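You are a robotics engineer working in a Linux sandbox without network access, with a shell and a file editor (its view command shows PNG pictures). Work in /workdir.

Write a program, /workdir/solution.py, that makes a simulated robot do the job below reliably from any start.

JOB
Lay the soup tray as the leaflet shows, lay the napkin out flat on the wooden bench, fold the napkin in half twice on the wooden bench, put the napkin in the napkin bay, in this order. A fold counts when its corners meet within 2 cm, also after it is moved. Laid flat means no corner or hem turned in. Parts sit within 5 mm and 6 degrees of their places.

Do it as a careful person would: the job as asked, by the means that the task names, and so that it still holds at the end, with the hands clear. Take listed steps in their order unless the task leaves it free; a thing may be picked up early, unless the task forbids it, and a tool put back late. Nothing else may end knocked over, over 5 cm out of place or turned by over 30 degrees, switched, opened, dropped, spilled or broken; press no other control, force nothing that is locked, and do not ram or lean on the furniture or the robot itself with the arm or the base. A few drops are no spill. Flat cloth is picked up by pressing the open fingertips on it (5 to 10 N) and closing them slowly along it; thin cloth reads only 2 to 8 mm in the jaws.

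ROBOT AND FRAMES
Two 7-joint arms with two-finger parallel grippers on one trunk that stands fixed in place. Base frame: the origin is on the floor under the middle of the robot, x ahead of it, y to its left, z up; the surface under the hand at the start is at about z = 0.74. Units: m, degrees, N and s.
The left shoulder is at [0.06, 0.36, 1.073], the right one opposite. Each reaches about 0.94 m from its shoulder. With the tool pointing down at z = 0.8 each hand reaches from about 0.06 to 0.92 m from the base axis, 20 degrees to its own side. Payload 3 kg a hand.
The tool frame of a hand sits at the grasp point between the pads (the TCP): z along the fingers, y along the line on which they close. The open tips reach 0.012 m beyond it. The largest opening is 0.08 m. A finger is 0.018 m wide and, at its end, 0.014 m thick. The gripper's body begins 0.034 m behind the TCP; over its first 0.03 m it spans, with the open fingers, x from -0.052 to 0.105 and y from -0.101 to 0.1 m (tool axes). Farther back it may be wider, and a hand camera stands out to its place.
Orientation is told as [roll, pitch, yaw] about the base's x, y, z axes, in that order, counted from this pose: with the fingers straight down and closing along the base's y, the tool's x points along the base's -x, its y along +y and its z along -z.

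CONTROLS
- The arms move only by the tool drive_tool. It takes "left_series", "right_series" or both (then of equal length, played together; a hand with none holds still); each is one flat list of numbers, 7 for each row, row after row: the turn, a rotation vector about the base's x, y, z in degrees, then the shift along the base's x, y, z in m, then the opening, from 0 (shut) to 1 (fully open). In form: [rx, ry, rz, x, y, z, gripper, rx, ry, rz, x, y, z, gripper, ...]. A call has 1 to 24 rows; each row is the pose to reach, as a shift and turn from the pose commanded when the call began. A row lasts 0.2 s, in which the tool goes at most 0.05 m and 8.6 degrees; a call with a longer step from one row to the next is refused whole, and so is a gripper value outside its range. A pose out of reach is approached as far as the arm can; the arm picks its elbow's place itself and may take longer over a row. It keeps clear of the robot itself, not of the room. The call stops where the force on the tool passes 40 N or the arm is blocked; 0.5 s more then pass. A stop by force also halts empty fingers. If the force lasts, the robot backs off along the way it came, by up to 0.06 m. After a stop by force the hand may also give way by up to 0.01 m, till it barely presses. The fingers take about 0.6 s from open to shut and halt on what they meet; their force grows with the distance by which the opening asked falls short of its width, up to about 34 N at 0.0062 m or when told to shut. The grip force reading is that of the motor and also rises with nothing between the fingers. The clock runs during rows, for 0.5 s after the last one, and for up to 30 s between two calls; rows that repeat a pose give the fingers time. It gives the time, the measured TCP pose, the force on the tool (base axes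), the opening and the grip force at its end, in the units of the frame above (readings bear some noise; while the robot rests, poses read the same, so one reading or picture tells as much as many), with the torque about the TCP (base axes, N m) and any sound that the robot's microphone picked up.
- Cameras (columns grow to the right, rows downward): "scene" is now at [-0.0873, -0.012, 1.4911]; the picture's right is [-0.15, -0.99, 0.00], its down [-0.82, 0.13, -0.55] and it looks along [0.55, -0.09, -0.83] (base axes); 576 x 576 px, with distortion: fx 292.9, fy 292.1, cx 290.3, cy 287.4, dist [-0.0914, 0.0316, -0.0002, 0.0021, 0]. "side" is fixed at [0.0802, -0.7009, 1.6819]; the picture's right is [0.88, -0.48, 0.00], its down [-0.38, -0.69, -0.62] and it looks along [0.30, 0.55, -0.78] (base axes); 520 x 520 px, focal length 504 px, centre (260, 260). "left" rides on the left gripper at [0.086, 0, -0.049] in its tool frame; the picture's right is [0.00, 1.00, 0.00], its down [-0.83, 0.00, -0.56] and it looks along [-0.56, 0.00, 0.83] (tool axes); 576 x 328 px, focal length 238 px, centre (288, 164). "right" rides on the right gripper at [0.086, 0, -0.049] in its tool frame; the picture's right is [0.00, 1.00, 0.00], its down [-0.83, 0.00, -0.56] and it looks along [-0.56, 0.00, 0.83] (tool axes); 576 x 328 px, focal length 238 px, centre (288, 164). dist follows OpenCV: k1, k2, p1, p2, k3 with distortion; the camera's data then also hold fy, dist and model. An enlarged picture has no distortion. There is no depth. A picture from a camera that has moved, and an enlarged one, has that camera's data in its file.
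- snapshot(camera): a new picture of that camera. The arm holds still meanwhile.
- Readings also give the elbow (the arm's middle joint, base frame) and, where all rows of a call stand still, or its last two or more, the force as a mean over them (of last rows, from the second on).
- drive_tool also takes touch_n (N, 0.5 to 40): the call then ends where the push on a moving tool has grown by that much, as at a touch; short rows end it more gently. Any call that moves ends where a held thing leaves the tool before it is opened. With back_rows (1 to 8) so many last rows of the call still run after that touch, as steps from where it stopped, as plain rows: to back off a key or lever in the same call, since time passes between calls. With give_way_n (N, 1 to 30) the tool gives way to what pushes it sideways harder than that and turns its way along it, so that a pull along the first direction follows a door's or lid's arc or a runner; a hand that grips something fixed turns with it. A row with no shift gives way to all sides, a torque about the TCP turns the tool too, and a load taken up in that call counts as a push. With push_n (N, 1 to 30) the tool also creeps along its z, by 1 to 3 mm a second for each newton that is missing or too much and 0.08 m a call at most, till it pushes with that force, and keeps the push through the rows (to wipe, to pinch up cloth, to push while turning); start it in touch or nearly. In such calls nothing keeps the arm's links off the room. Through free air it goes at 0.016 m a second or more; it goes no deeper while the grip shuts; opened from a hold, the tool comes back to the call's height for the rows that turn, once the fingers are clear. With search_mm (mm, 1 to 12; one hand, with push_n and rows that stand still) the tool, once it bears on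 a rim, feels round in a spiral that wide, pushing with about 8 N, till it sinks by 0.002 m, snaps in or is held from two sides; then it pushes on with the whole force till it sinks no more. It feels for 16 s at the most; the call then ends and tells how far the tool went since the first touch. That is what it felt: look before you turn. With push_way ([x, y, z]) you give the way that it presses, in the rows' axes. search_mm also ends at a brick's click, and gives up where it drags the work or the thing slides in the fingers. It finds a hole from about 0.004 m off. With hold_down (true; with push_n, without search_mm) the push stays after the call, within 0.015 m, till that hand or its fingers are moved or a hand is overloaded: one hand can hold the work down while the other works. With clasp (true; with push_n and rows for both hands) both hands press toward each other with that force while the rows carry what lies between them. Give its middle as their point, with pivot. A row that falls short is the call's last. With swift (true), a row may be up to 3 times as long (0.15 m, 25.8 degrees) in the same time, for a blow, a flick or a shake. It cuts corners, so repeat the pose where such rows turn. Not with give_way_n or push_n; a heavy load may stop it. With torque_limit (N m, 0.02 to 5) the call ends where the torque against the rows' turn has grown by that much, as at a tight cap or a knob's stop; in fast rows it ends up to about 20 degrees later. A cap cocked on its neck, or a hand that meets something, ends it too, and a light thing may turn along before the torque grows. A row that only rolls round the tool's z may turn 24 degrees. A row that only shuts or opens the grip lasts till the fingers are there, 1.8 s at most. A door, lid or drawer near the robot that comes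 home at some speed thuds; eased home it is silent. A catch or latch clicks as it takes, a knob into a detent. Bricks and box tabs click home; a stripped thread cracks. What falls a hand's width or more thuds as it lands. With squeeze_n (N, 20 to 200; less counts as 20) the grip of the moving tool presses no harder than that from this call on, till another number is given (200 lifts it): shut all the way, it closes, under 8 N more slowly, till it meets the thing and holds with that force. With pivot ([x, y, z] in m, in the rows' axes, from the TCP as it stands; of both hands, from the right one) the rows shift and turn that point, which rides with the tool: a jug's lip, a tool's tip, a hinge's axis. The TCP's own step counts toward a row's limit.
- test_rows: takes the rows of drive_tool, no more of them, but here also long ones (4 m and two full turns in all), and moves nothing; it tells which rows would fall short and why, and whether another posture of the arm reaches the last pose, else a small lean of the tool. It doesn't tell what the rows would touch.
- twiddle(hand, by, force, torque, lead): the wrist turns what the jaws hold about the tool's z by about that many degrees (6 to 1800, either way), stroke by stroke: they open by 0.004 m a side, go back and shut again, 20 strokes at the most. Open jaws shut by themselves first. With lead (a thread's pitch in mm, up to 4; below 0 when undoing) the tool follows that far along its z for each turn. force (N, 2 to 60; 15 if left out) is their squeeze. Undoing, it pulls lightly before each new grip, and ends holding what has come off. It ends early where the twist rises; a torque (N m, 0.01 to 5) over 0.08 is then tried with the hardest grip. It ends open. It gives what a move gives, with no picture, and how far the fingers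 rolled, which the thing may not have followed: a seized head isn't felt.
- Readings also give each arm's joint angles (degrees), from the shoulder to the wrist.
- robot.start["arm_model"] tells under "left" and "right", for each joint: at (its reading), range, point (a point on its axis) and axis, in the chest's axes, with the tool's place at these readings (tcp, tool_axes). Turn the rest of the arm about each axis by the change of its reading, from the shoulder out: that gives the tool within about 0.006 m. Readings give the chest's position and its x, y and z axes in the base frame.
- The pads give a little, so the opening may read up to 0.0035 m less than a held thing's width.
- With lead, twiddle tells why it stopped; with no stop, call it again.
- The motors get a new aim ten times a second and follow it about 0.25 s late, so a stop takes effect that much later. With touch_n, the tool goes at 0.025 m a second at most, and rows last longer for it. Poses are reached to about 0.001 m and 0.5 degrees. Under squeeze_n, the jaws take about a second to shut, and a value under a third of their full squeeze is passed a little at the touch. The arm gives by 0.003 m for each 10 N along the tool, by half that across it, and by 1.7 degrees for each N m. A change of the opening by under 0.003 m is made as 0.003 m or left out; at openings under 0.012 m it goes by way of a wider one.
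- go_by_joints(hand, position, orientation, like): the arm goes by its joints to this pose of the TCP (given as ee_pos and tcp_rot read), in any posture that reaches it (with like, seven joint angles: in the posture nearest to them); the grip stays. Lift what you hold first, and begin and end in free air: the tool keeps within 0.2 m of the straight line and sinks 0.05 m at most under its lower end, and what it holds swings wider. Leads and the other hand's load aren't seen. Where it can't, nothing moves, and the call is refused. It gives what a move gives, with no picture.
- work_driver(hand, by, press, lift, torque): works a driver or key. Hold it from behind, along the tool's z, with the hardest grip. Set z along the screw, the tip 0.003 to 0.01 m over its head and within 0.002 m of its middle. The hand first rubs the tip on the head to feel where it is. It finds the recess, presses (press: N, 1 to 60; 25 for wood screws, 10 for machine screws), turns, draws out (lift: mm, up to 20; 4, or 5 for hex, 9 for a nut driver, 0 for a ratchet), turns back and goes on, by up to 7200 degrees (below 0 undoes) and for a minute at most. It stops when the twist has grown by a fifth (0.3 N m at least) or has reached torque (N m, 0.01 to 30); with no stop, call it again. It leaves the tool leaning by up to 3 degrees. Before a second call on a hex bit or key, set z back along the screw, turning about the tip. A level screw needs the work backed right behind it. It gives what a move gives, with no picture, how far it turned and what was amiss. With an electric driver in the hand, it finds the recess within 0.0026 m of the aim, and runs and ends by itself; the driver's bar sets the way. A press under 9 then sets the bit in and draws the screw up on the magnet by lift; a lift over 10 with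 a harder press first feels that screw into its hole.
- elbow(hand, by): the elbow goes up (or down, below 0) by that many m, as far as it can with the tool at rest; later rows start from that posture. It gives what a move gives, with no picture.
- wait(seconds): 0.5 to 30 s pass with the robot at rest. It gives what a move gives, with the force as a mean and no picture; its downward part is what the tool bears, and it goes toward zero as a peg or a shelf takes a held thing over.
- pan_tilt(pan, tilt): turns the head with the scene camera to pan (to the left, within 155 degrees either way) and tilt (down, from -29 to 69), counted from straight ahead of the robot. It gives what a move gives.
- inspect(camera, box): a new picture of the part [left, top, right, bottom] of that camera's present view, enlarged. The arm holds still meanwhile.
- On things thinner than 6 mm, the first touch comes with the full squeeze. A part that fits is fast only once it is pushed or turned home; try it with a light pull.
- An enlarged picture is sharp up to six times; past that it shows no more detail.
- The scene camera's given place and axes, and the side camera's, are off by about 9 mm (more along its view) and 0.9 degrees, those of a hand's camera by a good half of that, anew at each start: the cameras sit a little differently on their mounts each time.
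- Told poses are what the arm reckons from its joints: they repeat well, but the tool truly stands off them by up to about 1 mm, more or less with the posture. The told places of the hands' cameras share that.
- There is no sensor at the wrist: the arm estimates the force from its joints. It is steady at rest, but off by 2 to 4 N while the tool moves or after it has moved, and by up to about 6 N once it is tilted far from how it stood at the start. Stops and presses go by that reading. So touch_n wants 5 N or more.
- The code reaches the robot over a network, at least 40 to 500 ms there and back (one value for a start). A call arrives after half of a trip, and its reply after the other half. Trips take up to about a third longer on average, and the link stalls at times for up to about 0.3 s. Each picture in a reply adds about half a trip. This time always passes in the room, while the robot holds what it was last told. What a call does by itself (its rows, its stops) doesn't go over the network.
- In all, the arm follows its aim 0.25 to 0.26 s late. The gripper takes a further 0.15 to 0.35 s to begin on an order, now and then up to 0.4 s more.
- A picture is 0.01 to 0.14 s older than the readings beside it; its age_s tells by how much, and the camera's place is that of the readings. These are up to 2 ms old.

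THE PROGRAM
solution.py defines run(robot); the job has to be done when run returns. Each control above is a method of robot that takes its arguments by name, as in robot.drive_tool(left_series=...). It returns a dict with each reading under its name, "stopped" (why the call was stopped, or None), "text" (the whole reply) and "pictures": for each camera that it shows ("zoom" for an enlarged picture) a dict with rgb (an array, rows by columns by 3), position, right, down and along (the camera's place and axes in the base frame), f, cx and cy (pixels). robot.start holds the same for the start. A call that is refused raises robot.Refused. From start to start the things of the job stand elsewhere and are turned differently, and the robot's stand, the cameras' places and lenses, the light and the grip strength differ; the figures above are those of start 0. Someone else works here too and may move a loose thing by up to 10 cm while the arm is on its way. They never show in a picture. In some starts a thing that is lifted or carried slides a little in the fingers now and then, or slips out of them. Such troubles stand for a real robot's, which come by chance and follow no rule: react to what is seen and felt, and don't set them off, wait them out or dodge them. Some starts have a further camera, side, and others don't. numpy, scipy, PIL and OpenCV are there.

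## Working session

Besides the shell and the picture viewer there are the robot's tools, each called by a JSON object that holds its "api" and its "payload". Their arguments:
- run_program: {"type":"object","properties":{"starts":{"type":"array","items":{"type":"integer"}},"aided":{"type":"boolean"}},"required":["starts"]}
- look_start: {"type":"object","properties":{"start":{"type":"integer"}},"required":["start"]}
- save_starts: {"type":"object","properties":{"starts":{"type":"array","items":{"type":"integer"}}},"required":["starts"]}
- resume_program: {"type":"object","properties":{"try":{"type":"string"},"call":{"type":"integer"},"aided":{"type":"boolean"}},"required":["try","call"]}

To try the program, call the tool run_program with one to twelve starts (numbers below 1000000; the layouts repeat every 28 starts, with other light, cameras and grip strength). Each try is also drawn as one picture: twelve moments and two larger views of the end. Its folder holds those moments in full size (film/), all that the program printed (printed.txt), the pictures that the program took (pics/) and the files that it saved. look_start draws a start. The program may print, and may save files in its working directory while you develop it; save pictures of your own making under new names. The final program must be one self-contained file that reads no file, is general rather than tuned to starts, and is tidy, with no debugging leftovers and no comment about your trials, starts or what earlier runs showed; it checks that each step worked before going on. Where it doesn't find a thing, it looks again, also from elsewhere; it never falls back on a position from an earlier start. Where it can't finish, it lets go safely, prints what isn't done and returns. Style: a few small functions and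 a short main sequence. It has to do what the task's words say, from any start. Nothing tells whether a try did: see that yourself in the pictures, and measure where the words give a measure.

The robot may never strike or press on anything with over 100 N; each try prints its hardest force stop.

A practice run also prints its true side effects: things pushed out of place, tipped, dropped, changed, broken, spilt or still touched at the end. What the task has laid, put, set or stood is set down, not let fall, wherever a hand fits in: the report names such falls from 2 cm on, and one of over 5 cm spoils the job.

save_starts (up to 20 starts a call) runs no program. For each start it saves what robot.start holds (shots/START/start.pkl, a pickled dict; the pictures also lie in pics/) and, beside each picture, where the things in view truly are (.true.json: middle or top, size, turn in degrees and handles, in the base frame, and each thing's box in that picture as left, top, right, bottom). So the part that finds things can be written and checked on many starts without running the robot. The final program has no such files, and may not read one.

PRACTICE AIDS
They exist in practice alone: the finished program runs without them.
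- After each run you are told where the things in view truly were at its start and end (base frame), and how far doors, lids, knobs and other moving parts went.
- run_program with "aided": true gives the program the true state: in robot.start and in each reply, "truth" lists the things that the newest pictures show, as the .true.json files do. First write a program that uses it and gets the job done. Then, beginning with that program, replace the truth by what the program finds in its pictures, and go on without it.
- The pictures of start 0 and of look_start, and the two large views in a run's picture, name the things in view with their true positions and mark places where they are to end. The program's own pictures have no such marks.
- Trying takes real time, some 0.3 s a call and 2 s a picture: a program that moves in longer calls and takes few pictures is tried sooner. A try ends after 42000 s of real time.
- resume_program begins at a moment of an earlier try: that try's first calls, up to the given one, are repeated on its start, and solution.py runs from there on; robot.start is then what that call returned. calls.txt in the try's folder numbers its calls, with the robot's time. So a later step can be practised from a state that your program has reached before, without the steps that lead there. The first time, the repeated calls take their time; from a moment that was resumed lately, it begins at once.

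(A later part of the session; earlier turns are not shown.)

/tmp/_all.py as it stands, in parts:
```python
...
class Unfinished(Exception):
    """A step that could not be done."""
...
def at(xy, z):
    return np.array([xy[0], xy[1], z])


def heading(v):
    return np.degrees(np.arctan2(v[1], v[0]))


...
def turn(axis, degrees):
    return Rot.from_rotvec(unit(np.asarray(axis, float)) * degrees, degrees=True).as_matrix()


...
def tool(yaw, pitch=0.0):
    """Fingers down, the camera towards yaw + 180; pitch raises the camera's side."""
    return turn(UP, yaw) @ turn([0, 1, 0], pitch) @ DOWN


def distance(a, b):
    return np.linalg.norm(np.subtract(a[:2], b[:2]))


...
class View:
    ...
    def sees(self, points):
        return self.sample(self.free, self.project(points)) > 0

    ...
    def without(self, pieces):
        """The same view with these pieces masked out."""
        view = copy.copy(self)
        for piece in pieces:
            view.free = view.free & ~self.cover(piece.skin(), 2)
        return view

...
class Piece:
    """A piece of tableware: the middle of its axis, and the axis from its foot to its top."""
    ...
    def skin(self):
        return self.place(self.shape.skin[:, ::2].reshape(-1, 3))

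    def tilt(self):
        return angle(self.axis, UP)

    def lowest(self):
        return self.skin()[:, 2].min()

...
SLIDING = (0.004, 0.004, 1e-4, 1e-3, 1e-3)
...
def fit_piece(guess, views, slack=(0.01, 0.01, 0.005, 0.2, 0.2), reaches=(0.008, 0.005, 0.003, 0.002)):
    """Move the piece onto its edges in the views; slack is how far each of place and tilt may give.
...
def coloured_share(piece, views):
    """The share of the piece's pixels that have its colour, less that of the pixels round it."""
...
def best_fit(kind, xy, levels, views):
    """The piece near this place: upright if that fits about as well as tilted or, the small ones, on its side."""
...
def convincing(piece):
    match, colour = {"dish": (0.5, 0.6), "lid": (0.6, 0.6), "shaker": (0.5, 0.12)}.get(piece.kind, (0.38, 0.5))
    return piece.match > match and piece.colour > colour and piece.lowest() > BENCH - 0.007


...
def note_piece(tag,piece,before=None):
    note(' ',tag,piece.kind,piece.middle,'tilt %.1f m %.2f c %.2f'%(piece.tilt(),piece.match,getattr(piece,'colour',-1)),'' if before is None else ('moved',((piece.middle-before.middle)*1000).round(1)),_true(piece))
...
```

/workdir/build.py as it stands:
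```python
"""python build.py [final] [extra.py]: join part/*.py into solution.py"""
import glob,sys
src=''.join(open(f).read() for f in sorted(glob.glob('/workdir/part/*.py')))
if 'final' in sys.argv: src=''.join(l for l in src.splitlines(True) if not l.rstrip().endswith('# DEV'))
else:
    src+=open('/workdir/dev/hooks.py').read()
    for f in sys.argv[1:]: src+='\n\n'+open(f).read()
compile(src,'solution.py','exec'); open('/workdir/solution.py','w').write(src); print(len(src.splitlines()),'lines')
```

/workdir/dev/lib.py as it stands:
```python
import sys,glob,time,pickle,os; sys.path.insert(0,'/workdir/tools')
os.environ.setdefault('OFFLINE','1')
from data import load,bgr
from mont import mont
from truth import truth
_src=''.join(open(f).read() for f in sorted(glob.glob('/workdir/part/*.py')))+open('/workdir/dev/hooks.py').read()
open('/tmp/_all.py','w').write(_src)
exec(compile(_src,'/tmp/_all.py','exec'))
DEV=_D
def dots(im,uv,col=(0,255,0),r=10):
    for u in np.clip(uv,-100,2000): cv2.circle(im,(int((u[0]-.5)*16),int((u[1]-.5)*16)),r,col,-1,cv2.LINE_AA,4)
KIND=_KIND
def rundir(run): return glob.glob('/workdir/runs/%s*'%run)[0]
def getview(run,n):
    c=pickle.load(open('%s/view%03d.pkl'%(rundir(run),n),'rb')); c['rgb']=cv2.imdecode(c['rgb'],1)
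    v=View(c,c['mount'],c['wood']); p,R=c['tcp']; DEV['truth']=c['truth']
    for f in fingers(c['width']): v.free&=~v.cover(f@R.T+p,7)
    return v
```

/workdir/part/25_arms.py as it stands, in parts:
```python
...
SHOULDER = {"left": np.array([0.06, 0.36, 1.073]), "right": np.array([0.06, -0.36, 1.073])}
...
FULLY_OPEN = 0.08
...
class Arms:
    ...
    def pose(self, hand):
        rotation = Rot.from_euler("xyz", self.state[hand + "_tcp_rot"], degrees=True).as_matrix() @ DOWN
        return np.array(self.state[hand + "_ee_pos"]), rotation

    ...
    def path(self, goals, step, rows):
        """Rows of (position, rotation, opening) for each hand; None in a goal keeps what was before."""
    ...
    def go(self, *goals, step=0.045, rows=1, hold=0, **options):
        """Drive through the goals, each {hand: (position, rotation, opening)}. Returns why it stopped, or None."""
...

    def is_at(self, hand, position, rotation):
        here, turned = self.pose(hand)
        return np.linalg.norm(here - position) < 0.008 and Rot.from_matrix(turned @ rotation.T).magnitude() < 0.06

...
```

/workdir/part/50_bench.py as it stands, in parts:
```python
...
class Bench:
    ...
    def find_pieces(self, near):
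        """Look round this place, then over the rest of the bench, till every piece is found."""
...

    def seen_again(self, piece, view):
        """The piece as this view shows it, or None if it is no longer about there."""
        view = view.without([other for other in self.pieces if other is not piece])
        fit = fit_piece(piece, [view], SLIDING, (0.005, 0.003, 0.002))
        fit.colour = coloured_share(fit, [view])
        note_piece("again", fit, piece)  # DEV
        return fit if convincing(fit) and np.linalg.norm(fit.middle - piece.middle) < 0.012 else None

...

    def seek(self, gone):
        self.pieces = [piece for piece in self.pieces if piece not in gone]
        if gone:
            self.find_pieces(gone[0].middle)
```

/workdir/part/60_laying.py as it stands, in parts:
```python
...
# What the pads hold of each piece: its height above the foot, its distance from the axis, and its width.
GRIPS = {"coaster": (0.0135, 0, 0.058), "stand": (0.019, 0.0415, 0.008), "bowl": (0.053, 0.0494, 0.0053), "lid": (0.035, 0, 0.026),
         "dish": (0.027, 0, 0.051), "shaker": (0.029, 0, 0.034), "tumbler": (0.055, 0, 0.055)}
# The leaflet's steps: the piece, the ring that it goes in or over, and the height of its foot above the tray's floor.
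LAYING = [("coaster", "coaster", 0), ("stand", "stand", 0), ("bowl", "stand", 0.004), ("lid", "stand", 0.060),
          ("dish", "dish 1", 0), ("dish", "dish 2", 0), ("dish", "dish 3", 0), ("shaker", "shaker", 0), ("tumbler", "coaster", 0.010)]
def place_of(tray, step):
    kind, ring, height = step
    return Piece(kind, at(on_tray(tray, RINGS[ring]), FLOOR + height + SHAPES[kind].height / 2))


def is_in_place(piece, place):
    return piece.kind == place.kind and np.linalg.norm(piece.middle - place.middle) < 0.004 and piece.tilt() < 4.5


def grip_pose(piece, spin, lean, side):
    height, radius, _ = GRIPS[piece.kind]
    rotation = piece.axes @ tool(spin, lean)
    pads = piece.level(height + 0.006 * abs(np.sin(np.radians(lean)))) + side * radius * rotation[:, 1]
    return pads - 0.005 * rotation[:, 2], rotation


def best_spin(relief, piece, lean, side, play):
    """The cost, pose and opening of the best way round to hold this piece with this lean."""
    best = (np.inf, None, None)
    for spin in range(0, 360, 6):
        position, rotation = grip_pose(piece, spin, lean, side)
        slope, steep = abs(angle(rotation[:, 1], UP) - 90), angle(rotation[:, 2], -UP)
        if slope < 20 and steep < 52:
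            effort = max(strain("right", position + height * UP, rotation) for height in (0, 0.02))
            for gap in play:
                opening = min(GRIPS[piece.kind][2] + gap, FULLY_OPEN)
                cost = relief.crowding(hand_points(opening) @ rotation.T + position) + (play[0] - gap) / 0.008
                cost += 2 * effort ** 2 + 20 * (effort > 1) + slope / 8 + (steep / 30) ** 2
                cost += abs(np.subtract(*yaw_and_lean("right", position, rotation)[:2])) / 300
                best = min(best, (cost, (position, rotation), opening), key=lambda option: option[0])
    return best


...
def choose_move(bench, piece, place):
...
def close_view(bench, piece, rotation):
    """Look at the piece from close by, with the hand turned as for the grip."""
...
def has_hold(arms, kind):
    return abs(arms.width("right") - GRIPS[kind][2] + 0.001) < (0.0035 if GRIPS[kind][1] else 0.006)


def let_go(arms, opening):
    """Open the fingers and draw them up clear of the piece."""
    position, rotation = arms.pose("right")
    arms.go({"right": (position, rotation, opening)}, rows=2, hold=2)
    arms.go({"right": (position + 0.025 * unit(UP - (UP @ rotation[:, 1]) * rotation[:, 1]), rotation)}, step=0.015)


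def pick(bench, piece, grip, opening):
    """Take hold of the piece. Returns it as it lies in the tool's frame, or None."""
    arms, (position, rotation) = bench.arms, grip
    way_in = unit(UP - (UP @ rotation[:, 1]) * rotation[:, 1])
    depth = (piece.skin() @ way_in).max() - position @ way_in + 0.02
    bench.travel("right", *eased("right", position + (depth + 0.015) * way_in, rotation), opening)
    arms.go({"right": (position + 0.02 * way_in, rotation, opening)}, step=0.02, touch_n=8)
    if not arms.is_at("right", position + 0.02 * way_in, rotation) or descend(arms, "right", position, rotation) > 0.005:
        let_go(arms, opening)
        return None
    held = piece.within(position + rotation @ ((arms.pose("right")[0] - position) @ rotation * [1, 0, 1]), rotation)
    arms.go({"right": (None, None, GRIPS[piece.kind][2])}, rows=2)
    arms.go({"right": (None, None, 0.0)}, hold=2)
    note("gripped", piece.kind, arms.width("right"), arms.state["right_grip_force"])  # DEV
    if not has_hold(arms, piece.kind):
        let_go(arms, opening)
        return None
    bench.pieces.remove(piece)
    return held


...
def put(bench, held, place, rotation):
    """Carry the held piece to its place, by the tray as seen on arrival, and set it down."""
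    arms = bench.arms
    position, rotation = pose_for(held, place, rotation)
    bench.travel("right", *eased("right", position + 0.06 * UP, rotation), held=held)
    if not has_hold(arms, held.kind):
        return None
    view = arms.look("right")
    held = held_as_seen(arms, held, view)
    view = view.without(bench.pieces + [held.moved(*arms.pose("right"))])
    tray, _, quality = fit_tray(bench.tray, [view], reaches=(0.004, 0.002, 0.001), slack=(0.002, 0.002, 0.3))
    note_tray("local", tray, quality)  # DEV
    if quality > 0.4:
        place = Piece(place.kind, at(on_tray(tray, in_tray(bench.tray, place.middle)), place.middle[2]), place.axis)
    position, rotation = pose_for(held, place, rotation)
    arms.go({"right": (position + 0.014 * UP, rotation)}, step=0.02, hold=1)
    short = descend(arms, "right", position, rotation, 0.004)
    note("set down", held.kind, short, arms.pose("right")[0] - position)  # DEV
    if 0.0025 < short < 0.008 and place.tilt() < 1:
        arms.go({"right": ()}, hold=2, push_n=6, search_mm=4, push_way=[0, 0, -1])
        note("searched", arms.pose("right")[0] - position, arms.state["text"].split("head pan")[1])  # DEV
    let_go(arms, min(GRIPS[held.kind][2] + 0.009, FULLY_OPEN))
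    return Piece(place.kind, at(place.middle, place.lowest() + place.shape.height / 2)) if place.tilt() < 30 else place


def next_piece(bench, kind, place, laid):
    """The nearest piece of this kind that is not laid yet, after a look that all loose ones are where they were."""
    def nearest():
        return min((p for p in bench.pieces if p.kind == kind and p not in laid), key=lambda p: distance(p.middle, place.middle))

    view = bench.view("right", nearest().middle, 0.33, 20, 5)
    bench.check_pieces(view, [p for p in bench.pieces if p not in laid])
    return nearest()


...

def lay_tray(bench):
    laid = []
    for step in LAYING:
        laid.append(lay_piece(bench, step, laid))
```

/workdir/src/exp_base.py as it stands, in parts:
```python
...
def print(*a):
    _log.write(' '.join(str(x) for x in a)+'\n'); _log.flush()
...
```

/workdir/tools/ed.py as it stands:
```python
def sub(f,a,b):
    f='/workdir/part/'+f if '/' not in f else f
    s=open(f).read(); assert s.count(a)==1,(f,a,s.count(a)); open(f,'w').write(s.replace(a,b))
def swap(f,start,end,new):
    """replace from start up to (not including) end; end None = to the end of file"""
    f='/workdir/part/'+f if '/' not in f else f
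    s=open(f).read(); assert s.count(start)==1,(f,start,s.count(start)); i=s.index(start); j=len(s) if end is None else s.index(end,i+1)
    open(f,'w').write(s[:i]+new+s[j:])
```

```bash
cd /workdir; for s in 0 3; do grep -h -E 'plan|gripped|held|local|set down|searched|tray|again' runs/040_start$s/log.txt | grep -v -E 'again (lid|tumb|dish|shak)' | cut -c1-170; echo; done
```

```text
tray searched [0.434 -0.1091 179.5] 0.9305
  tray [0.4377 -0.1138 179.6] q 0.90 [-0.08 -0.38 -0.1 -1.42 2.94 0.37] ((0.437 -0.112 0.751) 179)
  again bowl [0.3139 -0.5089 0.781] tilt 0.0 m 0.82 c 0.95 (moved [0.9 -0.4 0]) true err [0.9 -1.9 -0] tilt 0
  again stand [0.3086 -0.3803 0.762] tilt 0.0 m 0.71 c 0.95 (moved [0.6 0.2 0]) true err [0.6 -1.3 -0] tilt 0
  again coaster [0.4147 -0.3595 0.7575] tilt 0.0 m 0.63 c 0.91 (moved [0.2 0.3 0]) true err [0.7 -0.5 0.5] tilt 0
plan coaster 0.998 ([0.4145 -0.3598 0.7685] (-42 45.03 [-0 -0 0]) 0.076 [0.3325 -0.1411 0.7535] 0.0001146 (30 83.78 [-0 0 0]))
  again coaster [0.4144 -0.3597 0.7575] tilt 0.0 m 0.80 c 0.88 (moved [-0.1 0.1 0]) true err [0.4 -0.7 0.5] tilt 0
plan coaster 0.9991 ([0.4144 -0.3597 0.7685] (-42 45.05 [-0 -0 0]) 0.076 [0.3325 -0.1411 0.7535] 0.0001146 (30 83.78 [-0 0 0]))
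gripped coaster 0.0563 34.1
  held coaster seen-model [-0.1 -0.4 0] turn 0.1 m 0.74 true-model [0.5 0.7 0.4]
  held coaster seen-model [-2.5 -0.2 2] turn 2.6 m 0.76 true-model [0.5 0.7 0.4]
  local [0.4384 -0.1134 179.5] q 0.76  ((0.437 -0.112 0.751) 179)
set down coaster -9.436e-05 [0.0002 -0.0001 -0.0001]
  again coaster [0.3335 -0.1423 0.7535] tilt 0.0 m 0.81 c 0.83 (moved [0.3 -1.7 0]) true err [0.5 -1.3 0.5] tilt 0
  again bowl [0.3142 -0.5088 0.781] tilt 0.0 m 0.78 c 0.94 (moved [1.2 -0.2 0]) true err [1.2 -1.8 -0] tilt 0
  again stand [0.3086 -0.3803 0.762] tilt 0.0 m 0.60 c 0.88 (moved [0.6 0.2 -0]) true err [0.6 -1.3 -0] tilt 0
plan stand 1.824 ([0.3341 -0.4128 0.776] (36 44.15 [-0.2462 0.339 0]) 0.026 [0.3383 -0.0311 0.758] 0.0001146 (30 87.03 [-0.2094 0.3628 0]))
  again stand [0.309 -0.3798 0.762] tilt 0.0 m 0.59 c 0.86 (moved [0.9 0.6 0]) true err [1 -0.8 0] tilt 0
plan stand 1.8 ([0.335 -0.4122 0.776] (36 44.26 [-0.2462 0.339 0]) 0.026 [0.3383 -0.0311 0.758] 0.0001146 (30 87.03 [-0.2094 0.3628 0]))
gripped stand 0.0064 34.3
  held stand seen-model [-0.7 -0.3 -0.2] turn 0.1 m 0.75 true-model [0.1 0.6 -0.4]
  held stand seen-model [-0.6 -0.6 0.2] turn 3.4 m 0.76 true-model [0.1 0.6 -0.4]
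  local [0.4389 -0.1139 179.6] q 0.85  ((0.437 -0.113 0.751) 180)
set down stand -2.392e-06 [0.0004 0.0003 -0]
  again stand [0.3411 -0.0311 0.758] tilt 0.0 m 0.74 c 0.79 (moved [1.6 0.1 0]) true err [1.1 -1.1 0] tilt 0
  again bowl [0.3138 -0.5085 0.781] tilt 0.0 m 0.73 c 0.91 (moved [0.8 0.1 -0]) true err [0.8 -1.5 -0] tilt 0
plan bowl 0.4762 ([0.3243 -0.5567 0.8091] (12 13.35 [-0.0435 0.2049 0]) 0.0233 [0.3383 -0.0311 0.781] 0.0001146 (96 94.38 [-0.2083 -0.0219 0]))
  again bowl [0.3138 -0.5079 0.781] tilt 0.0 m 0.83 c 0.96 (moved [0.8 0.6 0]) true err [0.8 -0.9 0] tilt 0
plan bowl 0.4705 ([0.3251 -0.556 0.8092] (12 13.5 [-0.0435 0.2048 0]) 0.0233 [0.3383 -0.0311 0.781] 0.0001146 (96 94.38 [-0.2083 -0.0219 0]))
  go t=110.3 r=274 stopped in row 2 (right hand): the held thing left the tool; the commanded pose is now the measured one  (r [0.3253 -0.5554 0.8118] [1.4 12.2 12.6] err
gripped bowl 0.0048 28.7
  held bowl seen-model [0 -0.4 0.2] turn 0.2 m 0.28 true-model [-2.6 -4.4 2.7]
  held bowl seen-model [-0 -3.5 5.2] turn 4.6 m 0.61 true-model [-2.6 -4.4 2.7]
  local [0.438 -0.1135 179.6] q 0.69  ((0.437 -0.113 0.751) 180)
set down bowl 0.001804 [0.0002 0.0001 0.0018]
  again bowl [0.337 -0.0255 0.781] tilt 0.0 m 0.58 c 0.85 (moved [-1.7 5.2 0]) true err [1 1.5 -1] tilt 0

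tray searched [0.4953 -0.0677 273.2] 0.948
  tray [0.4927 -0.0689 273.3] q 0.93 [0.47 0.2 -0.07 -2.54 0.67 -4.34] ((0.492 -0.069 0.751) -87)
  again stand [0.3561 -0.4354 0.762] tilt 0.0 m 0.74 c 0.97 (moved [0 0.3 0]) true err [0.1 -1.4 -0] tilt 0
  again coaster [0.4845 -0.4096 0.7575] tilt 0.0 m 0.65 c 0.91 (moved [0 0.3 0]) true err [0.5 -0.6 0.5] tilt 0
plan coaster 0.2957 ([0.4845 -0.4099 0.7685] (126 38.3 [0 -0 0]) 0.076 [0.5266 -0.1721 0.7535] 0.0001146 (66 66.93 [-0 0 0]))
  again coaster [0.4844 -0.4085 0.7575] tilt 0.0 m 0.83 c 0.94 (moved [-0.1 1.4 0]) true err [0.4 0.5 0.5] tilt 0
plan coaster 0.2751 ([0.4844 -0.4085 0.7685] (120 38.48 [0.0001 0 0]) 0.076 [0.5266 -0.1721 0.7535] 0.0001146 (66 66.93 [-0 0 0]))
gripped coaster 0.0571 41.8
  held coaster seen-model [-0.5 0.3 -0.5] turn 0.0 m 0.78 true-model [-0.2 0.5 -0.7]
  held coaster seen-model [0.1 -0.1 -3.6] turn 5.5 m 0.68 true-model [-0.2 0.5 -0.7]
  local [0.4916 -0.0683 273.3] q 0.91  ((0.492 -0.069 0.751) -87)
set down coaster -0.0002993 [0.0006 0.0002 -0.0003]
  again coaster [0.5262 -0.1718 0.7535] tilt 0.0 m 0.84 c 0.81 (moved [0.6 -0.3 0]) true err [0.2 0.2 0.5] tilt 0
  again bowl [0.3409 -0.6027 0.781] tilt 0.0 m 0.74 c 0.95 (moved [1.5 -0.2 0]) true err [1.9 -2.7 0] tilt 0
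  again stand [0.3567 -0.4353 0.762] tilt 0.0 m 0.59 c 0.95 (moved [0.7 0.5 0]) true err [0.7 -1.3 -0] tilt 0
plan stand 0.3338 ([0.3777 -0.4711 0.7751] (30 30.67 [-0.1047 0.1814 0]) 0.026 [0.4165 -0.1734 0.758] 0.0001146 (72 72.65 [-0.1992 0.0647 0]))
  again stand [0.357 -0.4344 0.762] tilt 0.0 m 0.63 c 0.95 (moved [0.9 1.3 0]) true err [1 -0.4 -0] tilt 0
plan stand 0.3321 ([0.3786 -0.4699 0.7751] (30 30.9 [-0.1047 0.1814 0]) 0.026 [0.4165 -0.1734 0.758] 0.0001146 (72 72.65 [-0.1992 0.0647 0]))
gripped stand 0.0054 41.7
  held stand seen-model [-0.4 -0.1 0.2] turn 0.2 m 0.74 true-model [-0.9 0.5 0.9]
  held stand seen-model [0.3 -0.7 -0.6] turn 1.5 m 0.79 true-model [-0.9 0.5 0.9]
  local [0.4923 -0.0681 273.4] q 0.85  ((0.492 -0.069 0.751) -87)
set down stand 0.0001944 [0.0002 -0.0004 0.0002]
  again stand [0.4173 -0.1725 0.758] tilt 0.0 m 0.73 c 0.97 (moved [0.9 0.2 0]) true err [0.3 0.5 0] tilt 0
  again bowl [0.3401 -0.6015 0.781] tilt 0.0 m 0.81 c 0.88 (moved [0.7 1 0]) true err [1.1 -1.5 0] tilt 0
plan bowl 0.009779 ([0.3394 -0.6519 0.808] (0 -1.249 [0.0001 0 0]) 0.0233 [0.4165 -0.1734 0.781] 0.0001146 (66 67.52 [-0 0 0]))
  again bowl [0.34 -0.601 0.781] tilt 0.0 m 0.80 c 0.96 (moved [0.6 1.5 0]) true err [1 -1 0] tilt 0
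plan bowl 0.009188 ([0.34 -0.6504 0.808] (0 -1.047 [0.0001 -0.0001 0]) 0.0233 [0.4165 -0.1734 0.781] 0.0001146 (66 67.52 [-0 0 0]))
gripped bowl 0.0075 30.6
  held bowl seen-model [0 -0.1 0.1] turn 0.1 m 0.24 true-model [-1.2 -3.6 4.4]
  held bowl seen-model [-0 -4.3 2.3] turn 4.8 m 0.64 true-model [-1.2 -3.6 4.4]
  local [0.4925 -0.068 273.4] q 0.84  ((0.492 -0.069 0.751) -87)
set down bowl 0.002942 [0.0003 0.0001 0.0029]
searched [0.0005 0.0017 0.0022] , tilt: [-6.6, 48.5]
  again bowl [0.4185 -0.1686 0.781] tilt 0.0 m 0.54 c 0.84 (moved [2.1 4 -0]) true err [2.5 1.4 -1] tilt 0
```

```bash
cd /workdir; cat > /tmp/e.py <<'E'
import sys; sys.path.insert(0,'/workdir/tools')
from ed import *
sub('60_laying.py','"bowl": (0.053, 0.0494, 0.0053)','"bowl": (0.053, 0.048, 0.006)')
sub('60_laying.py','("bowl", "stand", 0.004), ("lid", "stand", 0.060)','("bowl", "stand", 0.0045), ("lid", "stand", 0.0605)')
sub('60_laying.py','''# The leaflet's steps''','''BOWL_WALL_SLOPE = 5
# The leaflet's steps''')
swap('60_laying.py','def grip_pose','def best_spin','''def grip_pose(piece, spin, lean, side):
    """The tool's pose with its pads on the piece, turned by spin round its axis and by lean round the closing line."""
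    height, radius, _ = GRIPS[piece.kind]
    level = piece.axes @ tool(spin)
    rotation = level @ turn([1, 0, 0], side * BOWL_WALL_SLOPE * (piece.kind == "bowl")) @ turn([0, 1, 0], lean)
    pads = piece.level(height + 0.006 * abs(np.sin(np.radians(lean)))) + side * radius * level[:, 1]
    return pads - 0.005 * rotation[:, 2], rotation


''')
sub('60_laying.py','''    arms.go({"right": (None, None, 0.0)}, hold=2)
''','''    arms.shut(["right"])
''')
sub('25_arms.py','''    def is_at(''','''    def shut(self, hands):
        """Shut the fingers till they grip with their full force."""
        for _ in range(4):
            if not self.go({hand: (None, None, 0.0) for hand in hands}, hold=2) and all(
                    self.state[hand + "_grip_force"] > 15 for hand in hands):
                return

    def is_at(''')
swap('50_bench.py','    def seen_again','    def seek','''    def beside(self, piece):
        """The pieces but this one and those that it stands on or under."""
        return [other for other in self.pieces if distance(other.middle, piece.middle) > 0.02]

    def seen_again(self, piece, view):
        """The piece as this view shows it, or None if it is no longer about there."""
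        view = view.without(self.beside(piece))
        fit = fit_piece(piece, [view], SLIDING, (0.005, 0.003, 0.002))
        fit.colour = coloured_share(fit, [view])
        note_piece("again", fit, piece)  # DEV
        return fit if convincing(fit) and np.linalg.norm(fit.middle - piece.middle) < 0.012 else None

    def check_pieces(self, view, pieces):
        """Seek again those of these pieces that this view should show where they were, and does not."""
        self.seek([piece for piece in pieces
                   if view.without(self.beside(piece)).sees(piece.skin()).mean() > 0.7 and not self.seen_again(piece, view)])

    def measure(self, piece):
        """Fit the piece anew from three sides, or else seek it."""
        yaw = heading(piece.middle - SHOULDER["right"]) + 30
        views = [self.view("right", piece.middle, 0.24, yaw + a, 25, piece.middle[2]).without(self.beside(piece)) for a in (80, 0, -80)]
        fit = best_fit(piece.kind, piece.middle, [piece.lowest()], views)
        note_piece("measured", fit, piece)  # DEV
        if convincing(fit):
            self.pieces[self.pieces.index(piece)] = fit
        else:
            self.seek([piece])

''')
swap('60_laying.py','def next_piece','def lay_tray','''def move_piece(bench, piece, place):
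    """One try at taking the piece to its place. Afterwards the bench knows where it is."""
    grip, *_ = choose_move(bench, piece, place)
    seen = bench.seen_again(piece, close_view(bench, piece, grip[1]))
    if not seen:
        return bench.seek([piece])
    bench.pieces[bench.pieces.index(piece)] = seen
    grip, opening, target, (_, rotation) = choose_move(bench, seen, place)
    held = pick(bench, seen, grip, opening)
    if not held:
        return bench.measure(seen)
    piece, seated = put(bench, held, target, rotation)
    if not piece:
        return bench.find_pieces((bench.arms.pose("right")[0] + seen.middle) / 2)
    bench.pieces.append(piece)
    seen = seated and bench.seen_again(piece, close_view(bench, piece, rotation))
    if not seen or distance(seen.middle, piece.middle) > 0.003:
        bench.measure(piece)


def lay_piece(bench, step, laid):
    """One step of the leaflet, tried till the piece is seen in its place."""
    def nearest():
        return min((p for p in bench.pieces if p.kind == step[0] and p not in laid), key=lambda p: distance(p.middle, place.middle))

    for _ in range(6):
        place = place_of(bench.tray, step)
        if is_in_place(nearest(), place):
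            return nearest()
        bench.check_pieces(bench.view("right", nearest().middle, 0.33, 20, 5), [p for p in bench.pieces if p not in laid])
        move_piece(bench, nearest(), place)
    raise Unfinished(f"the {step[0]} could not be put in its place")


''')
sub('60_laying.py','''    if not has_hold(arms, held.kind):
        return None
    view''','''    if not has_hold(arms, held.kind):
        return None, False
    view''')
sub('60_laying.py','''    let_go(arms, min(GRIPS[held.kind][2] + 0.009, FULLY_OPEN))
    return Piece(place.kind, at(place.middle, place.lowest() + place.shape.height / 2)) if place.tilt() < 30 else place
''','''    seated = arms.pose("right")[0][2] - position[2] < 0.0025 and place.tilt() < 1
    let_go(arms, min(GRIPS[held.kind][2] + 0.009, FULLY_OPEN))
    return Piece(place.kind, at(place.middle, place.lowest() + place.shape.height / 2)) if place.tilt() < 30 else place, seated
''')
sub('60_laying.py','''by the tray as seen on arrival, and set it down."""''','''by the tray as seen on arrival, and set it down.

    Returns the piece as it should stand now, or None if it was lost, and whether it went all the way down.
    """''')
E
python /tmp/e.py; python build.py; cat > dev/t9.py <<'E'
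from lib import *
p=Piece('bowl',[0,0,0])
for side in (-1,1):
    pos,R=grip_pose(p,0,12,side); print(pos,R[:,2],R[:,1])
print(tool(0,12)[:,2])
E
python dev/t9.py
```

```text
1152 lines
[ 0.001  -0.0484  0.0281] [-0.2079  0.0852 -0.9744] [0.     0.9962 0.0872]
[0.001  0.0484 0.0281] [-0.2079 -0.0853 -0.9744] [-0.      0.9962 -0.0872]
[-0.2079  0.     -0.9781]
```

{"api": "run_program", "payload": {"starts": [1,5,13,7], "aided": true}}

```text
start 1: the program ran to its end; ended at 336 s after 180 calls; force stops 0; side effects: none; picture: runs/041_start1/film.png
truly, at the start (base frame, m): soup tray middle [0.436, -0.153, 0.751], turned -178.0 degrees; straw bowl stand middle [0.281, -0.448, 0.762], turned -131.0 degrees; clay soup bowl middle [0.294, -0.688, 0.777], turned -140.0 degrees; soup bowl lid middle [0.443, -0.563, 0.771], turned -90.0 degrees; sauce dish middle [0.644, -0.555, 0.757], turned 13.0 degrees; sauce dish middle [0.577, -0.662, 0.767], turned 66.0 degrees; sauce dish middle [0.498, -0.635, 0.767], turned -90.0 degrees; cork coaster middle [0.43, -0.409, 0.754], turned 9.0 degrees; red clay tumbler middle [0.518, -0.459, 0.786], turned -90.0 degrees; salt shaker middle [0.656, -0.468, 0.769], turned -126.0 degrees; napkin middle [0.785, 0.268, 0.756], its own corners [[0.752, 0.24, 0.741], [0.739, 0.266, 0.772], [0.724, 0.328, 0.741], [0.876, 0.213, 0.741]], 28% lying open; wooden bench top [0.63, -0.2, 0.74], turned -90.0 degrees; napkin bay top [0.497, -0.105, 0.746], turned -178.0 degrees; tray leaflet middle [0.78, -0.171, 0.873], turned -90.0 degrees; table ware board middle [0.44, -0.545, 0.745], turned -90.0 degrees
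truly, at the end (base frame, m): soup tray middle [0.436, -0.153, 0.751], turned -178.0 degrees; straw bowl stand middle [0.334, -0.075, 0.758], turned -99.0 degrees; clay soup bowl middle [0.333, -0.073, 0.782], turned -3.0 degrees; soup bowl lid middle [0.334, -0.074, 0.827], turned -18.0 degrees; sauce dish middle [0.559, -0.25, 0.763], turned 49.0 degrees; sauce dish middle [0.408, -0.254, 0.763], turned 102.0 degrees; sauce dish middle [0.483, -0.252, 0.763], turned -54.0 degrees; cork coaster middle [0.333, -0.184, 0.753], turned 93.0 degrees; red clay tumbler middle [0.333, -0.183, 0.792], turned -72.0 degrees; salt shaker middle [0.322, -0.265, 0.775], turned -84.0 degrees; napkin middle [0.785, 0.268, 0.756], its own corners [[0.752, 0.24, 0.741], [0.739, 0.266, 0.772], [0.724, 0.328, 0.741], [0.876, 0.213, 0.741]], 28% lying open; wooden bench top [0.63, -0.2, 0.74], turned -90.0 degrees; napkin bay top [0.497, -0.105, 0.746], turned -178.0 degrees; table ware board middle [0.44, -0.545, 0.745], turned -90.0 degrees

start 5: the program ran to its end; ended at 597 s after 278 calls; force stops 0; side effects: none; picture: runs/041_start5/film.png
truly, at the start (base frame, m): soup tray middle [0.422, -0.096, 0.751], turned -95.0 degrees; straw bowl stand middle [0.294, -0.4, 0.762], turned 126.0 degrees; clay soup bowl middle [0.288, -0.564, 0.781], turned -72.0 degrees; soup bowl lid middle [0.443, -0.463, 0.771], turned -90.0 degrees; sauce dish middle [0.658, -0.497, 0.757], turned -161.0 degrees; sauce dish middle [0.572, -0.581, 0.762], turned 173.0 degrees; sauce dish middle [0.392, -0.589, 0.763], turned 172.0 degrees; cork coaster middle [0.459, -0.348, 0.757], turned 71.0 degrees; red clay tumbler middle [0.584, -0.498, 0.786], turned -1.0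 degrees; salt shaker middle [0.671, -0.373, 0.769], turned 136.0 degrees; napkin middle [0.798, 0.344, 0.754], its own corners [[0.763, 0.317, 0.741], [0.714, 0.378, 0.742], [0.771, 0.426, 0.744], [0.888, 0.259, 0.741]], 34% lying open; wooden bench top [0.63, -0.1, 0.74], turned -90.0 degrees; napkin bay top [0.381, -0.03, 0.746], turned -95.0 degrees; tray leaflet middle [0.706, -0.007, 0.873], turned -91.0 degrees; table ware board middle [0.44, -0.445, 0.745], turned -90.0 degrees
truly, at the end (base frame, m): soup tray middle [0.421, -0.092, 0.751], turned -95.0 degrees; straw bowl stand middle [0.331, -0.185, 0.758], turned -160.0 degrees; clay soup bowl middle [0.331, -0.183, 0.782], turned -27.0 degrees; soup bowl lid middle [0.33, -0.185, 0.827], turned -78.0 degrees; sauce dish middle [0.532, 0.016, 0.763], turned -58.0 degrees; sauce dish middle [0.526, -0.058, 0.763], turned 167.0 degrees; sauce dish middle [0.517, -0.131, 0.763], turned -164.0 degrees; cork coaster middle [0.439, -0.199, 0.753], turned 90.0 degrees; red clay tumbler middle [0.584, -0.498, 0.786], turned -1.0 degrees; salt shaker middle [0.671, -0.373, 0.769], turned 136.0 degrees; napkin middle [0.798, 0.344, 0.754], its own corners [[0.763, 0.317, 0.741], [0.714, 0.378, 0.742], [0.771, 0.426, 0.744], [0.888, 0.259, 0.741]], 34% lying open; wooden bench top [0.63, -0.1, 0.74], turned -90.0 degrees; napkin bay top [0.379, -0.027, 0.746], turned -95.0 degrees; table ware board middle [0.44, -0.445, 0.745], turned -90.0 degrees; yellow t-shirt middle [0.769, -0.635, 0.775], its own corners (two of the hem, then the upper outer ends) [[0.689, -0.63, 0.742], [0.764, -0.612, 0.741], [0.786, -0.733, 0.741], [0.709, -0.562, 0.743]], the middle of its top edge [0.861, -0.687, 0.742], 17% lying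 open
Not done: the dish could not be put in its place

start 13: the program ran to its end; ended at 320 s after 157 calls; force stops 0; side effects: none; picture: runs/041_start13/film.png
truly, at the start (base frame, m): soup tray middle [0.462, -0.02, 0.751], turned 87.0 degrees; straw bowl stand middle [0.328, -0.379, 0.762], turned -90.0 degrees; clay soup bowl middle [0.284, -0.579, 0.778], turned 178.0 degrees; soup bowl lid middle [0.443, -0.463, 0.771], turned -90.0 degrees; sauce dish middle [0.681, -0.464, 0.757], turned 21.0 degrees; sauce dish middle [0.541, -0.559, 0.767], turned 68.0 degrees; sauce dish middle [0.413, -0.584, 0.762], turned -105.0 degrees; cork coaster middle [0.434, -0.359, 0.757], turned -90.0 degrees; red clay tumbler middle [0.518, -0.359, 0.786], turned -90.0 degrees; salt shaker middle [0.65, -0.393, 0.757], turned 80.0 degrees; napkin middle [0.815, 0.351, 0.755], its own corners [[0.795, 0.305, 0.741], [0.729, 0.351, 0.741], [0.773, 0.383, 0.772], [0.936, 0.32, 0.742]], 33% lying open; wooden bench top [0.63, -0.1, 0.74], turned -90.0 degrees; napkin bay top [0.505, -0.085, 0.746], turned 87.0 degrees; tray leaflet middle [0.773, -0.177, 0.873], turned -94.0 degrees; table ware board middle [0.44, -0.445, 0.745], turned -90.0 degrees
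truly, at the end (base frame, m): soup tray middle [0.46, -0.02, 0.751], turned 87.0 degrees; straw bowl stand middle [0.547, 0.075, 0.758], turned 25.0 degrees; clay soup bowl middle [0.546, 0.078, 0.782], turned -16.0 degrees; soup bowl lid middle [0.547, 0.076, 0.827], turned -36.0 degrees; sauce dish middle [0.36, -0.06, 0.763], turned 62.0 degrees; sauce dish middle [0.364, 0.016, 0.763], turned 144.0 degrees; sauce dish middle [0.354, -0.134, 0.763], turned -76.0 degrees; cork coaster middle [0.438, 0.088, 0.753], turned -36.0 degrees; red clay tumbler middle [0.518, -0.359, 0.786], turned -90.0 degrees; salt shaker middle [0.65, -0.393, 0.757], turned 80.0 degrees; napkin middle [0.815, 0.351, 0.755], its own corners [[0.795, 0.305, 0.741], [0.729, 0.351, 0.741], [0.773, 0.383, 0.772], [0.936, 0.32, 0.742]], 33% lying open; wooden bench top [0.63, -0.1, 0.74], turned -90.0 degrees; napkin bay top [0.504, -0.085, 0.746], turned 87.0 degrees; table ware board middle [0.44, -0.445, 0.745], turned -90.0 degrees; yellow t-shirt middle [0.769, -0.635, 0.775], its own corners (two of the hem, then the upper outer ends) [[0.689, -0.63, 0.742], [0.764, -0.612, 0.741], [0.786, -0.733, 0.741], [0.709, -0.562, 0.743]], the middle of its top edge [0.861, -0.687, 0.742], 17% lying open
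Not done: there is no room to take hold of the shaker

start 7: the program ran to its end; ended at 365 s after 178 calls; force stops 0; side effects: none; picture: runs/041_start7/film.png
truly, at the start (base frame, m): soup tray middle [0.43, -0.229, 0.751], turned 174.0 degrees; straw bowl stand middle [0.281, -0.474, 0.762], turned -120.0 degrees; clay soup bowl middle [0.307, -0.649, 0.781], turned 22.0 degrees; soup bowl lid middle [0.443, -0.563, 0.771], turned -90.0 degrees; sauce dish middle [0.636, -0.483, 0.757], turned 121.0 degrees; sauce dish middle [0.575, -0.615, 0.767], turned -90.0 degrees; sauce dish middle [0.498, -0.635, 0.767], turned -90.0 degrees; cork coaster middle [0.407, -0.458, 0.757], turned 45.0 degrees; red clay tumbler middle [0.518, -0.459, 0.786], turned -90.0 degrees; salt shaker middle [0.671, -0.554, 0.769], turned 79.0 degrees; napkin middle [0.759, 0.253, 0.754], its own corners [[0.721, 0.243, 0.741], [0.693, 0.318, 0.745], [0.721, 0.322, 0.746], [0.822, 0.145, 0.741]], 29% lying open; wooden bench top [0.63, -0.2, 0.74], turned -90.0 degrees; napkin bay top [0.497, -0.188, 0.746], turned 174.0 degrees; table ware board middle [0.44, -0.545, 0.745], turned -90.0 degrees; tray leaflet middle [0.753, -0.102, 0.873], turned -92.0 degrees
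truly, at the end (base frame, m): soup tray middle [0.43, -0.229, 0.751], turned 174.0 degrees; straw bowl stand middle [0.339, -0.137, 0.758], turned -125.0 degrees; clay soup bowl middle [0.338, -0.137, 0.782], turned 113.0 degrees; soup bowl lid middle [0.34, -0.135, 0.827], turned -24.0 degrees; sauce dish middle [0.539, -0.34, 0.763], turned -149.0 degrees; sauce dish middle [0.466, -0.333, 0.763], turned -114.0 degrees; sauce dish middle [0.39, -0.324, 0.763], turned -65.0 degrees; cork coaster middle [0.324, -0.245, 0.753], turned 93.0 degrees; red clay tumbler middle [0.324, -0.245, 0.792], turned -84.0 degrees; salt shaker middle [0.303, -0.325, 0.775], turned 61.0 degrees; napkin middle [0.759, 0.253, 0.754], its own corners [[0.721, 0.243, 0.741], [0.693, 0.318, 0.745], [0.721, 0.322, 0.746], [0.822, 0.145, 0.741]], 29% lying open; wooden bench top [0.63, -0.2, 0.74], turned -90.0 degrees; napkin bay top [0.497, -0.188, 0.746], turned 174.0 degrees; table ware board middle [0.44, -0.545, 0.745], turned -90.0 degrees
```

```bash
cd /workdir
grep -h -E 'held|set down|searched|measured|repose|short' runs/041_start{1,7}/log.txt | grep -v '^  go t.*left the' | awk '/held/{n++; if(n%2==0){print} ; next} {print}' | sed 's/seen-model//; s/true-model/T/' | cut -c1-120 | awk '/set down/{printf " | sd %s\n",$4; next} /held/{printf "%s",$0; next} {print}'; echo; awk '/plan dish/{n++} n>=5' runs/041_start5/log.txt | grep -v -E 'candidate|upright|^  view|^  again|^  go.*[0-9]   \(r' | cut -c1-220 | head -40
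```

```text
tray searched [0.4432 -0.1469 181.7] 0.8425
  held coaster  [3.3 -0.4 -4.7] turn 4.3 m 0.82 T [0.3 -0.4 -2.3] | sd -0.001773
  held stand  [0.2 1.1 0.9] turn 1.6 m 0.71 T [-0.5 0.4 -0] | sd -0.000173
  held bowl  [1.3 2 -0.5] turn 0.2 m 0.72 T [-1.2 1.3 0.6] | sd 0.001317
  held lid  [0.1 0.1 0.6] turn 4.9 m 0.77 T [-0.6 -0.2 0.4] | sd 0.0001388
  held dish  [0.4 -0.9 -0.8] turn 2.1 m 0.83 T [-1.2 0.3 -0.5] | sd -0.0003235
  held dish  [2.2 -0.5 -1.4] turn 1.0 m 0.95 T [-1.6 -0.2 0.5] | sd -0.0001274
  held dish  [1.9 -0.1 -2.5] turn 0.4 m 0.95 T [-1.2 0.1 -0.6] | sd -0.0006144
  held shaker  [-1.3 -0.8 5.5] turn 11.1 m 0.64 T [-2.1 0.3 0.5] | sd 0.0005474
  held tumbler  [2.4 1 -2.8] turn 0.4 m 0.85 T [-1.7 1.2 -0.3] | sd 0.00037
tray searched [0.4355 -0.2373 174.7] 0.9012
  held coaster  [2.1 1 -2.1] turn 21.2 m 0.67 T [-0.8 -0.3 -0.5] | sd 0.000208
  held stand  [0.7 1.2 0.2] turn 1.1 m 0.77 T [0 0.4 -0.6] | sd 0.0001308
  held bowl  [1.9 -0.5 -1.1] turn 0.6 m 0.70 T [0.5 -0.3 0.4] | sd 0.0008496
  held lid  [-1.1 0.2 -0.9] turn 3.5 m 0.79 T [-0.6 -0.8 -0.7] | sd -0.0002388
  held dish  [3 0.3 -1.7] turn 0.9 m 0.85 T [0.2 -0.1 0.1] | sd 0.0002017
  held dish  [2.4 0.1 -2.3] turn 0.4 m 0.97 T [-0.4 -0.7 -0.2] | sd -7.932e-05
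  held dish  [0.9 0.6 -1.4] turn 0.8 m 0.83 T [-1.3 -0.1 -0.4] | sd 1.992e-05
  held shaker  [7.1 -4.4 6.7] turn 21.6 m 0.74 T [-0.8 -0.3 -1.3] | sd 7.629e-05
  held tumbler  [1.5 0.2 0.3] turn 1.3 m 0.79 T [-0.3 -0.9 -0] | sd -8.639e-05

plan dish 0.906 ([0.5724 -0.5849 0.7783] (89.94 17.78 [0.1895 -0.0092 0]) 0.069 [0.5261 -0.06 0.763] 0.0001146 (84 81.04 [-0.2083 0.0219 0]))
plan dish 0.9062 ([0.5728 -0.5859 0.7783] (89.94 17.72 [0.1895 -0.0092 0]) 0.069 [0.5261 -0.06 0.763] 0.0001146 (84 81.04 [-0.2083 0.0219 0]))
  go t=326.7 r=816  {'touch_n': 8} (r [0.5718 -0.5857 0.797] [-0.6 -10.7 89.7] err 1.6 [-0.1 -0.3 -1.1] 0.0685 0)
  go t=328.4 r=818  {'touch_n': 7} (r [0.5731 -0.5859 0.7788] [-0.6 -10.7 90.2] err 0.6 [-0.5 0.2 -0.7] 0.0685 0)
gripped dish 0.0502 34.1
  held dish seen-model [0.1 -0 -0.6] turn 0.3 m 0.83 true-model [-0.5 -0.2 0.9]
  held dish seen-model [2.5 0 -2.4] turn 0.5 m 0.92 true-model [-0.5 -0.2 0.9]
  local [0.4188 -0.0947 265.1] q 0.74  ((0.419 -0.095 0.751) -95)
  go t=342.1 r=849 stopped in row 8 (right hand): the force on the tool changed by as much as was asked; the commanded pose now lies on the row's line, as far along as the tool got {'touch_n': 7} (r [0.5224 -0.0564 0.780
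set down dish 0.001206 [0 0.0007 0.0012]
plan dish 0.001225 ([0.5222 -0.0583 0.778] (78 78.13 [-0 0 0]) 0.069 [0.5261 -0.06 0.763] 0.0001146 (78 77.77 [-0 0 0]))
plan dish 0.001748 ([0.522 -0.0568 0.778] (78 78.28 [0 -0 0]) 0.069 [0.5261 -0.06 0.763] 0.0001146 (78 77.77 [-0 0 0]))
  go t=360.7 r=889  {'touch_n': 8} (r [0.5217 -0.057 0.798] [-0.2 -0.2 77.9] err 0.4 [-1.2 0.9 0.6] 0.069 0.1)
  go t=362.7 r=893  {'touch_n': 7} (r [0.5224 -0.0565 0.7777] [0.3 0.4 77.9] err 0.5 [-0.3 1.7 -0.9] 0.069 0.2)
  go t=364.6 r=900 stopped in row 2 (right hand): the held thing left the tool; the commanded pose is now the measured one  (r [0.5225 -0.0565 0.7778] [0.3 0.4 77.9] err 0.1 [-0.4 1.7 -0.9] 0.0505 35.6)
gripped dish 0.0505 35.4
  held dish seen-model [0.2 0.1 -0.6] turn 0.5 m 0.61 true-model [0.8 0.2 -0.5]
  held dish seen-model [3.1 0.3 -2.9] turn 1.4 m 0.94 true-model [0.8 0.2 -0.5]
  local [0.4188 -0.0948 265.2] q 0.72  ((0.419 -0.095 0.751) -95)
  go t=373.0 r=923 stopped in row 8 (right hand): the force on the tool changed by as much as was asked; the commanded pose now lies on the row's line, as far along as the tool got {'touch_n': 7} (r [0.523 -0.0545 0.7779
set down dish 0.00323 [-0.0004 0.0003 0.0032]
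  go t=390.6 r=986  {'push_n': 6, 'search_mm': 4, 'push_way': [0, 0, -1]} (r [0.5265 -0.0573 0.7774] [0.5 1.3 79] err 4.5 [-0.6 4.8 4] 0.0505 35.8)
searched [0.0031 -0.0025 0.0027] , tilt: [-7.0, 52.7]
  measured dish [0.5262 -0.057 0.763] tilt 0.0 m 0.67 c 0.73 (moved [4 1.4 0]) true err [0.2 1 0] tilt 0
plan dish 3.099 ([0.3884 -0.6032 0.7717] (72.88 -4.935 [0.6234 -0.1393 0]) 0.069 [0.5191 -0.1347 0.763] 0.0001146 (84 79.86 [-0.5207 0.0547 0]))
plan dish 3.099 ([0.3885 -0.6037 0.7717] (72.88 -4.97 [0.6234 -0.1392 0]) 0.069 [0.5191 -0.1347 0.763] 0.0001146 (84 79.86 [-0.5207 0.0547 0]))
  go t=421.4 r=1048  {'touch_n': 8} (r [0.3894 -0.6047 0.7918] [3.4 -36.4 71.8] err 0.7 [-0.2 1.1 0.9] 0.0685 0.1)
  go t=423.3 r=1051  {'touch_n': 7} (r [0.3886 -0.6035 0.771] [3.4 -36.5 71.8] err 0.7 [0.1 1.5 0.3] 0.0685 0)
gripped dish 0.0502 34.1
  held dish seen-model [-0.1 0.6 -0.2] turn 0.0 m 0.70 true-model [-0.8 0.2 0.7]
  held dish seen-model [-0.8 0.9 0.2] turn 1.2 m 0.75 true-model [-0.8 0.2 0.7]
  local [0.4201 -0.0919 265] q 0.75  ((0.421 -0.092 0.751) -95)
  go t=436.0 r=1085 stopped in row 8 (right hand): the force on the tool changed by as much as was asked; the commanded pose now lies on the row's line, as far along as the tool got {'touch_n': 7} (r [0.517 -0.1286 0.781
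set down dish 0.001184 [-0.0003 -0.0001 0.0012]
plan dish 0.004006 ([0.5171 -0.1305 0.778] (72 71.66 [-0 0 0]) 0.069 [0.5191 -0.1347 0.763] 0.0001146 (72 71.14 [-0 0 0]))
plan dish 0.003724 ([0.5174 -0.1295 0.778] (72 71.75 [0 -0 0]) 0.069 [0.5191 -0.1347 0.763] 0.0001146 (72 71.14 [-0 0 0]))
  go t=453.7 r=1120  {'touch_n': 8} (r [0.5175 -0.1293 0.7982] [-0.3 0 72.2] err 0.3 [-0.8 0.4 0.9] 0.069 0.1)
  go t=455.6 r=1123  {'touch_n': 7} (r [0.5175 -0.129 0.7779] [0.3 0.1 72.2] err 0.5 [-0.2 0.9 0.4] 0.069 0.1)
  go t=457.4 r=1129 stopped in row 2 (right hand): the held thing left the tool; the commanded pose is now the measured one  (r [0.5176 -0.1293 0.7781] [0.3 0.1 72.2] err 0.4 [0 0.8 0.3] 0.0505 35.1)
gripped dish 0.0505 35.9
```

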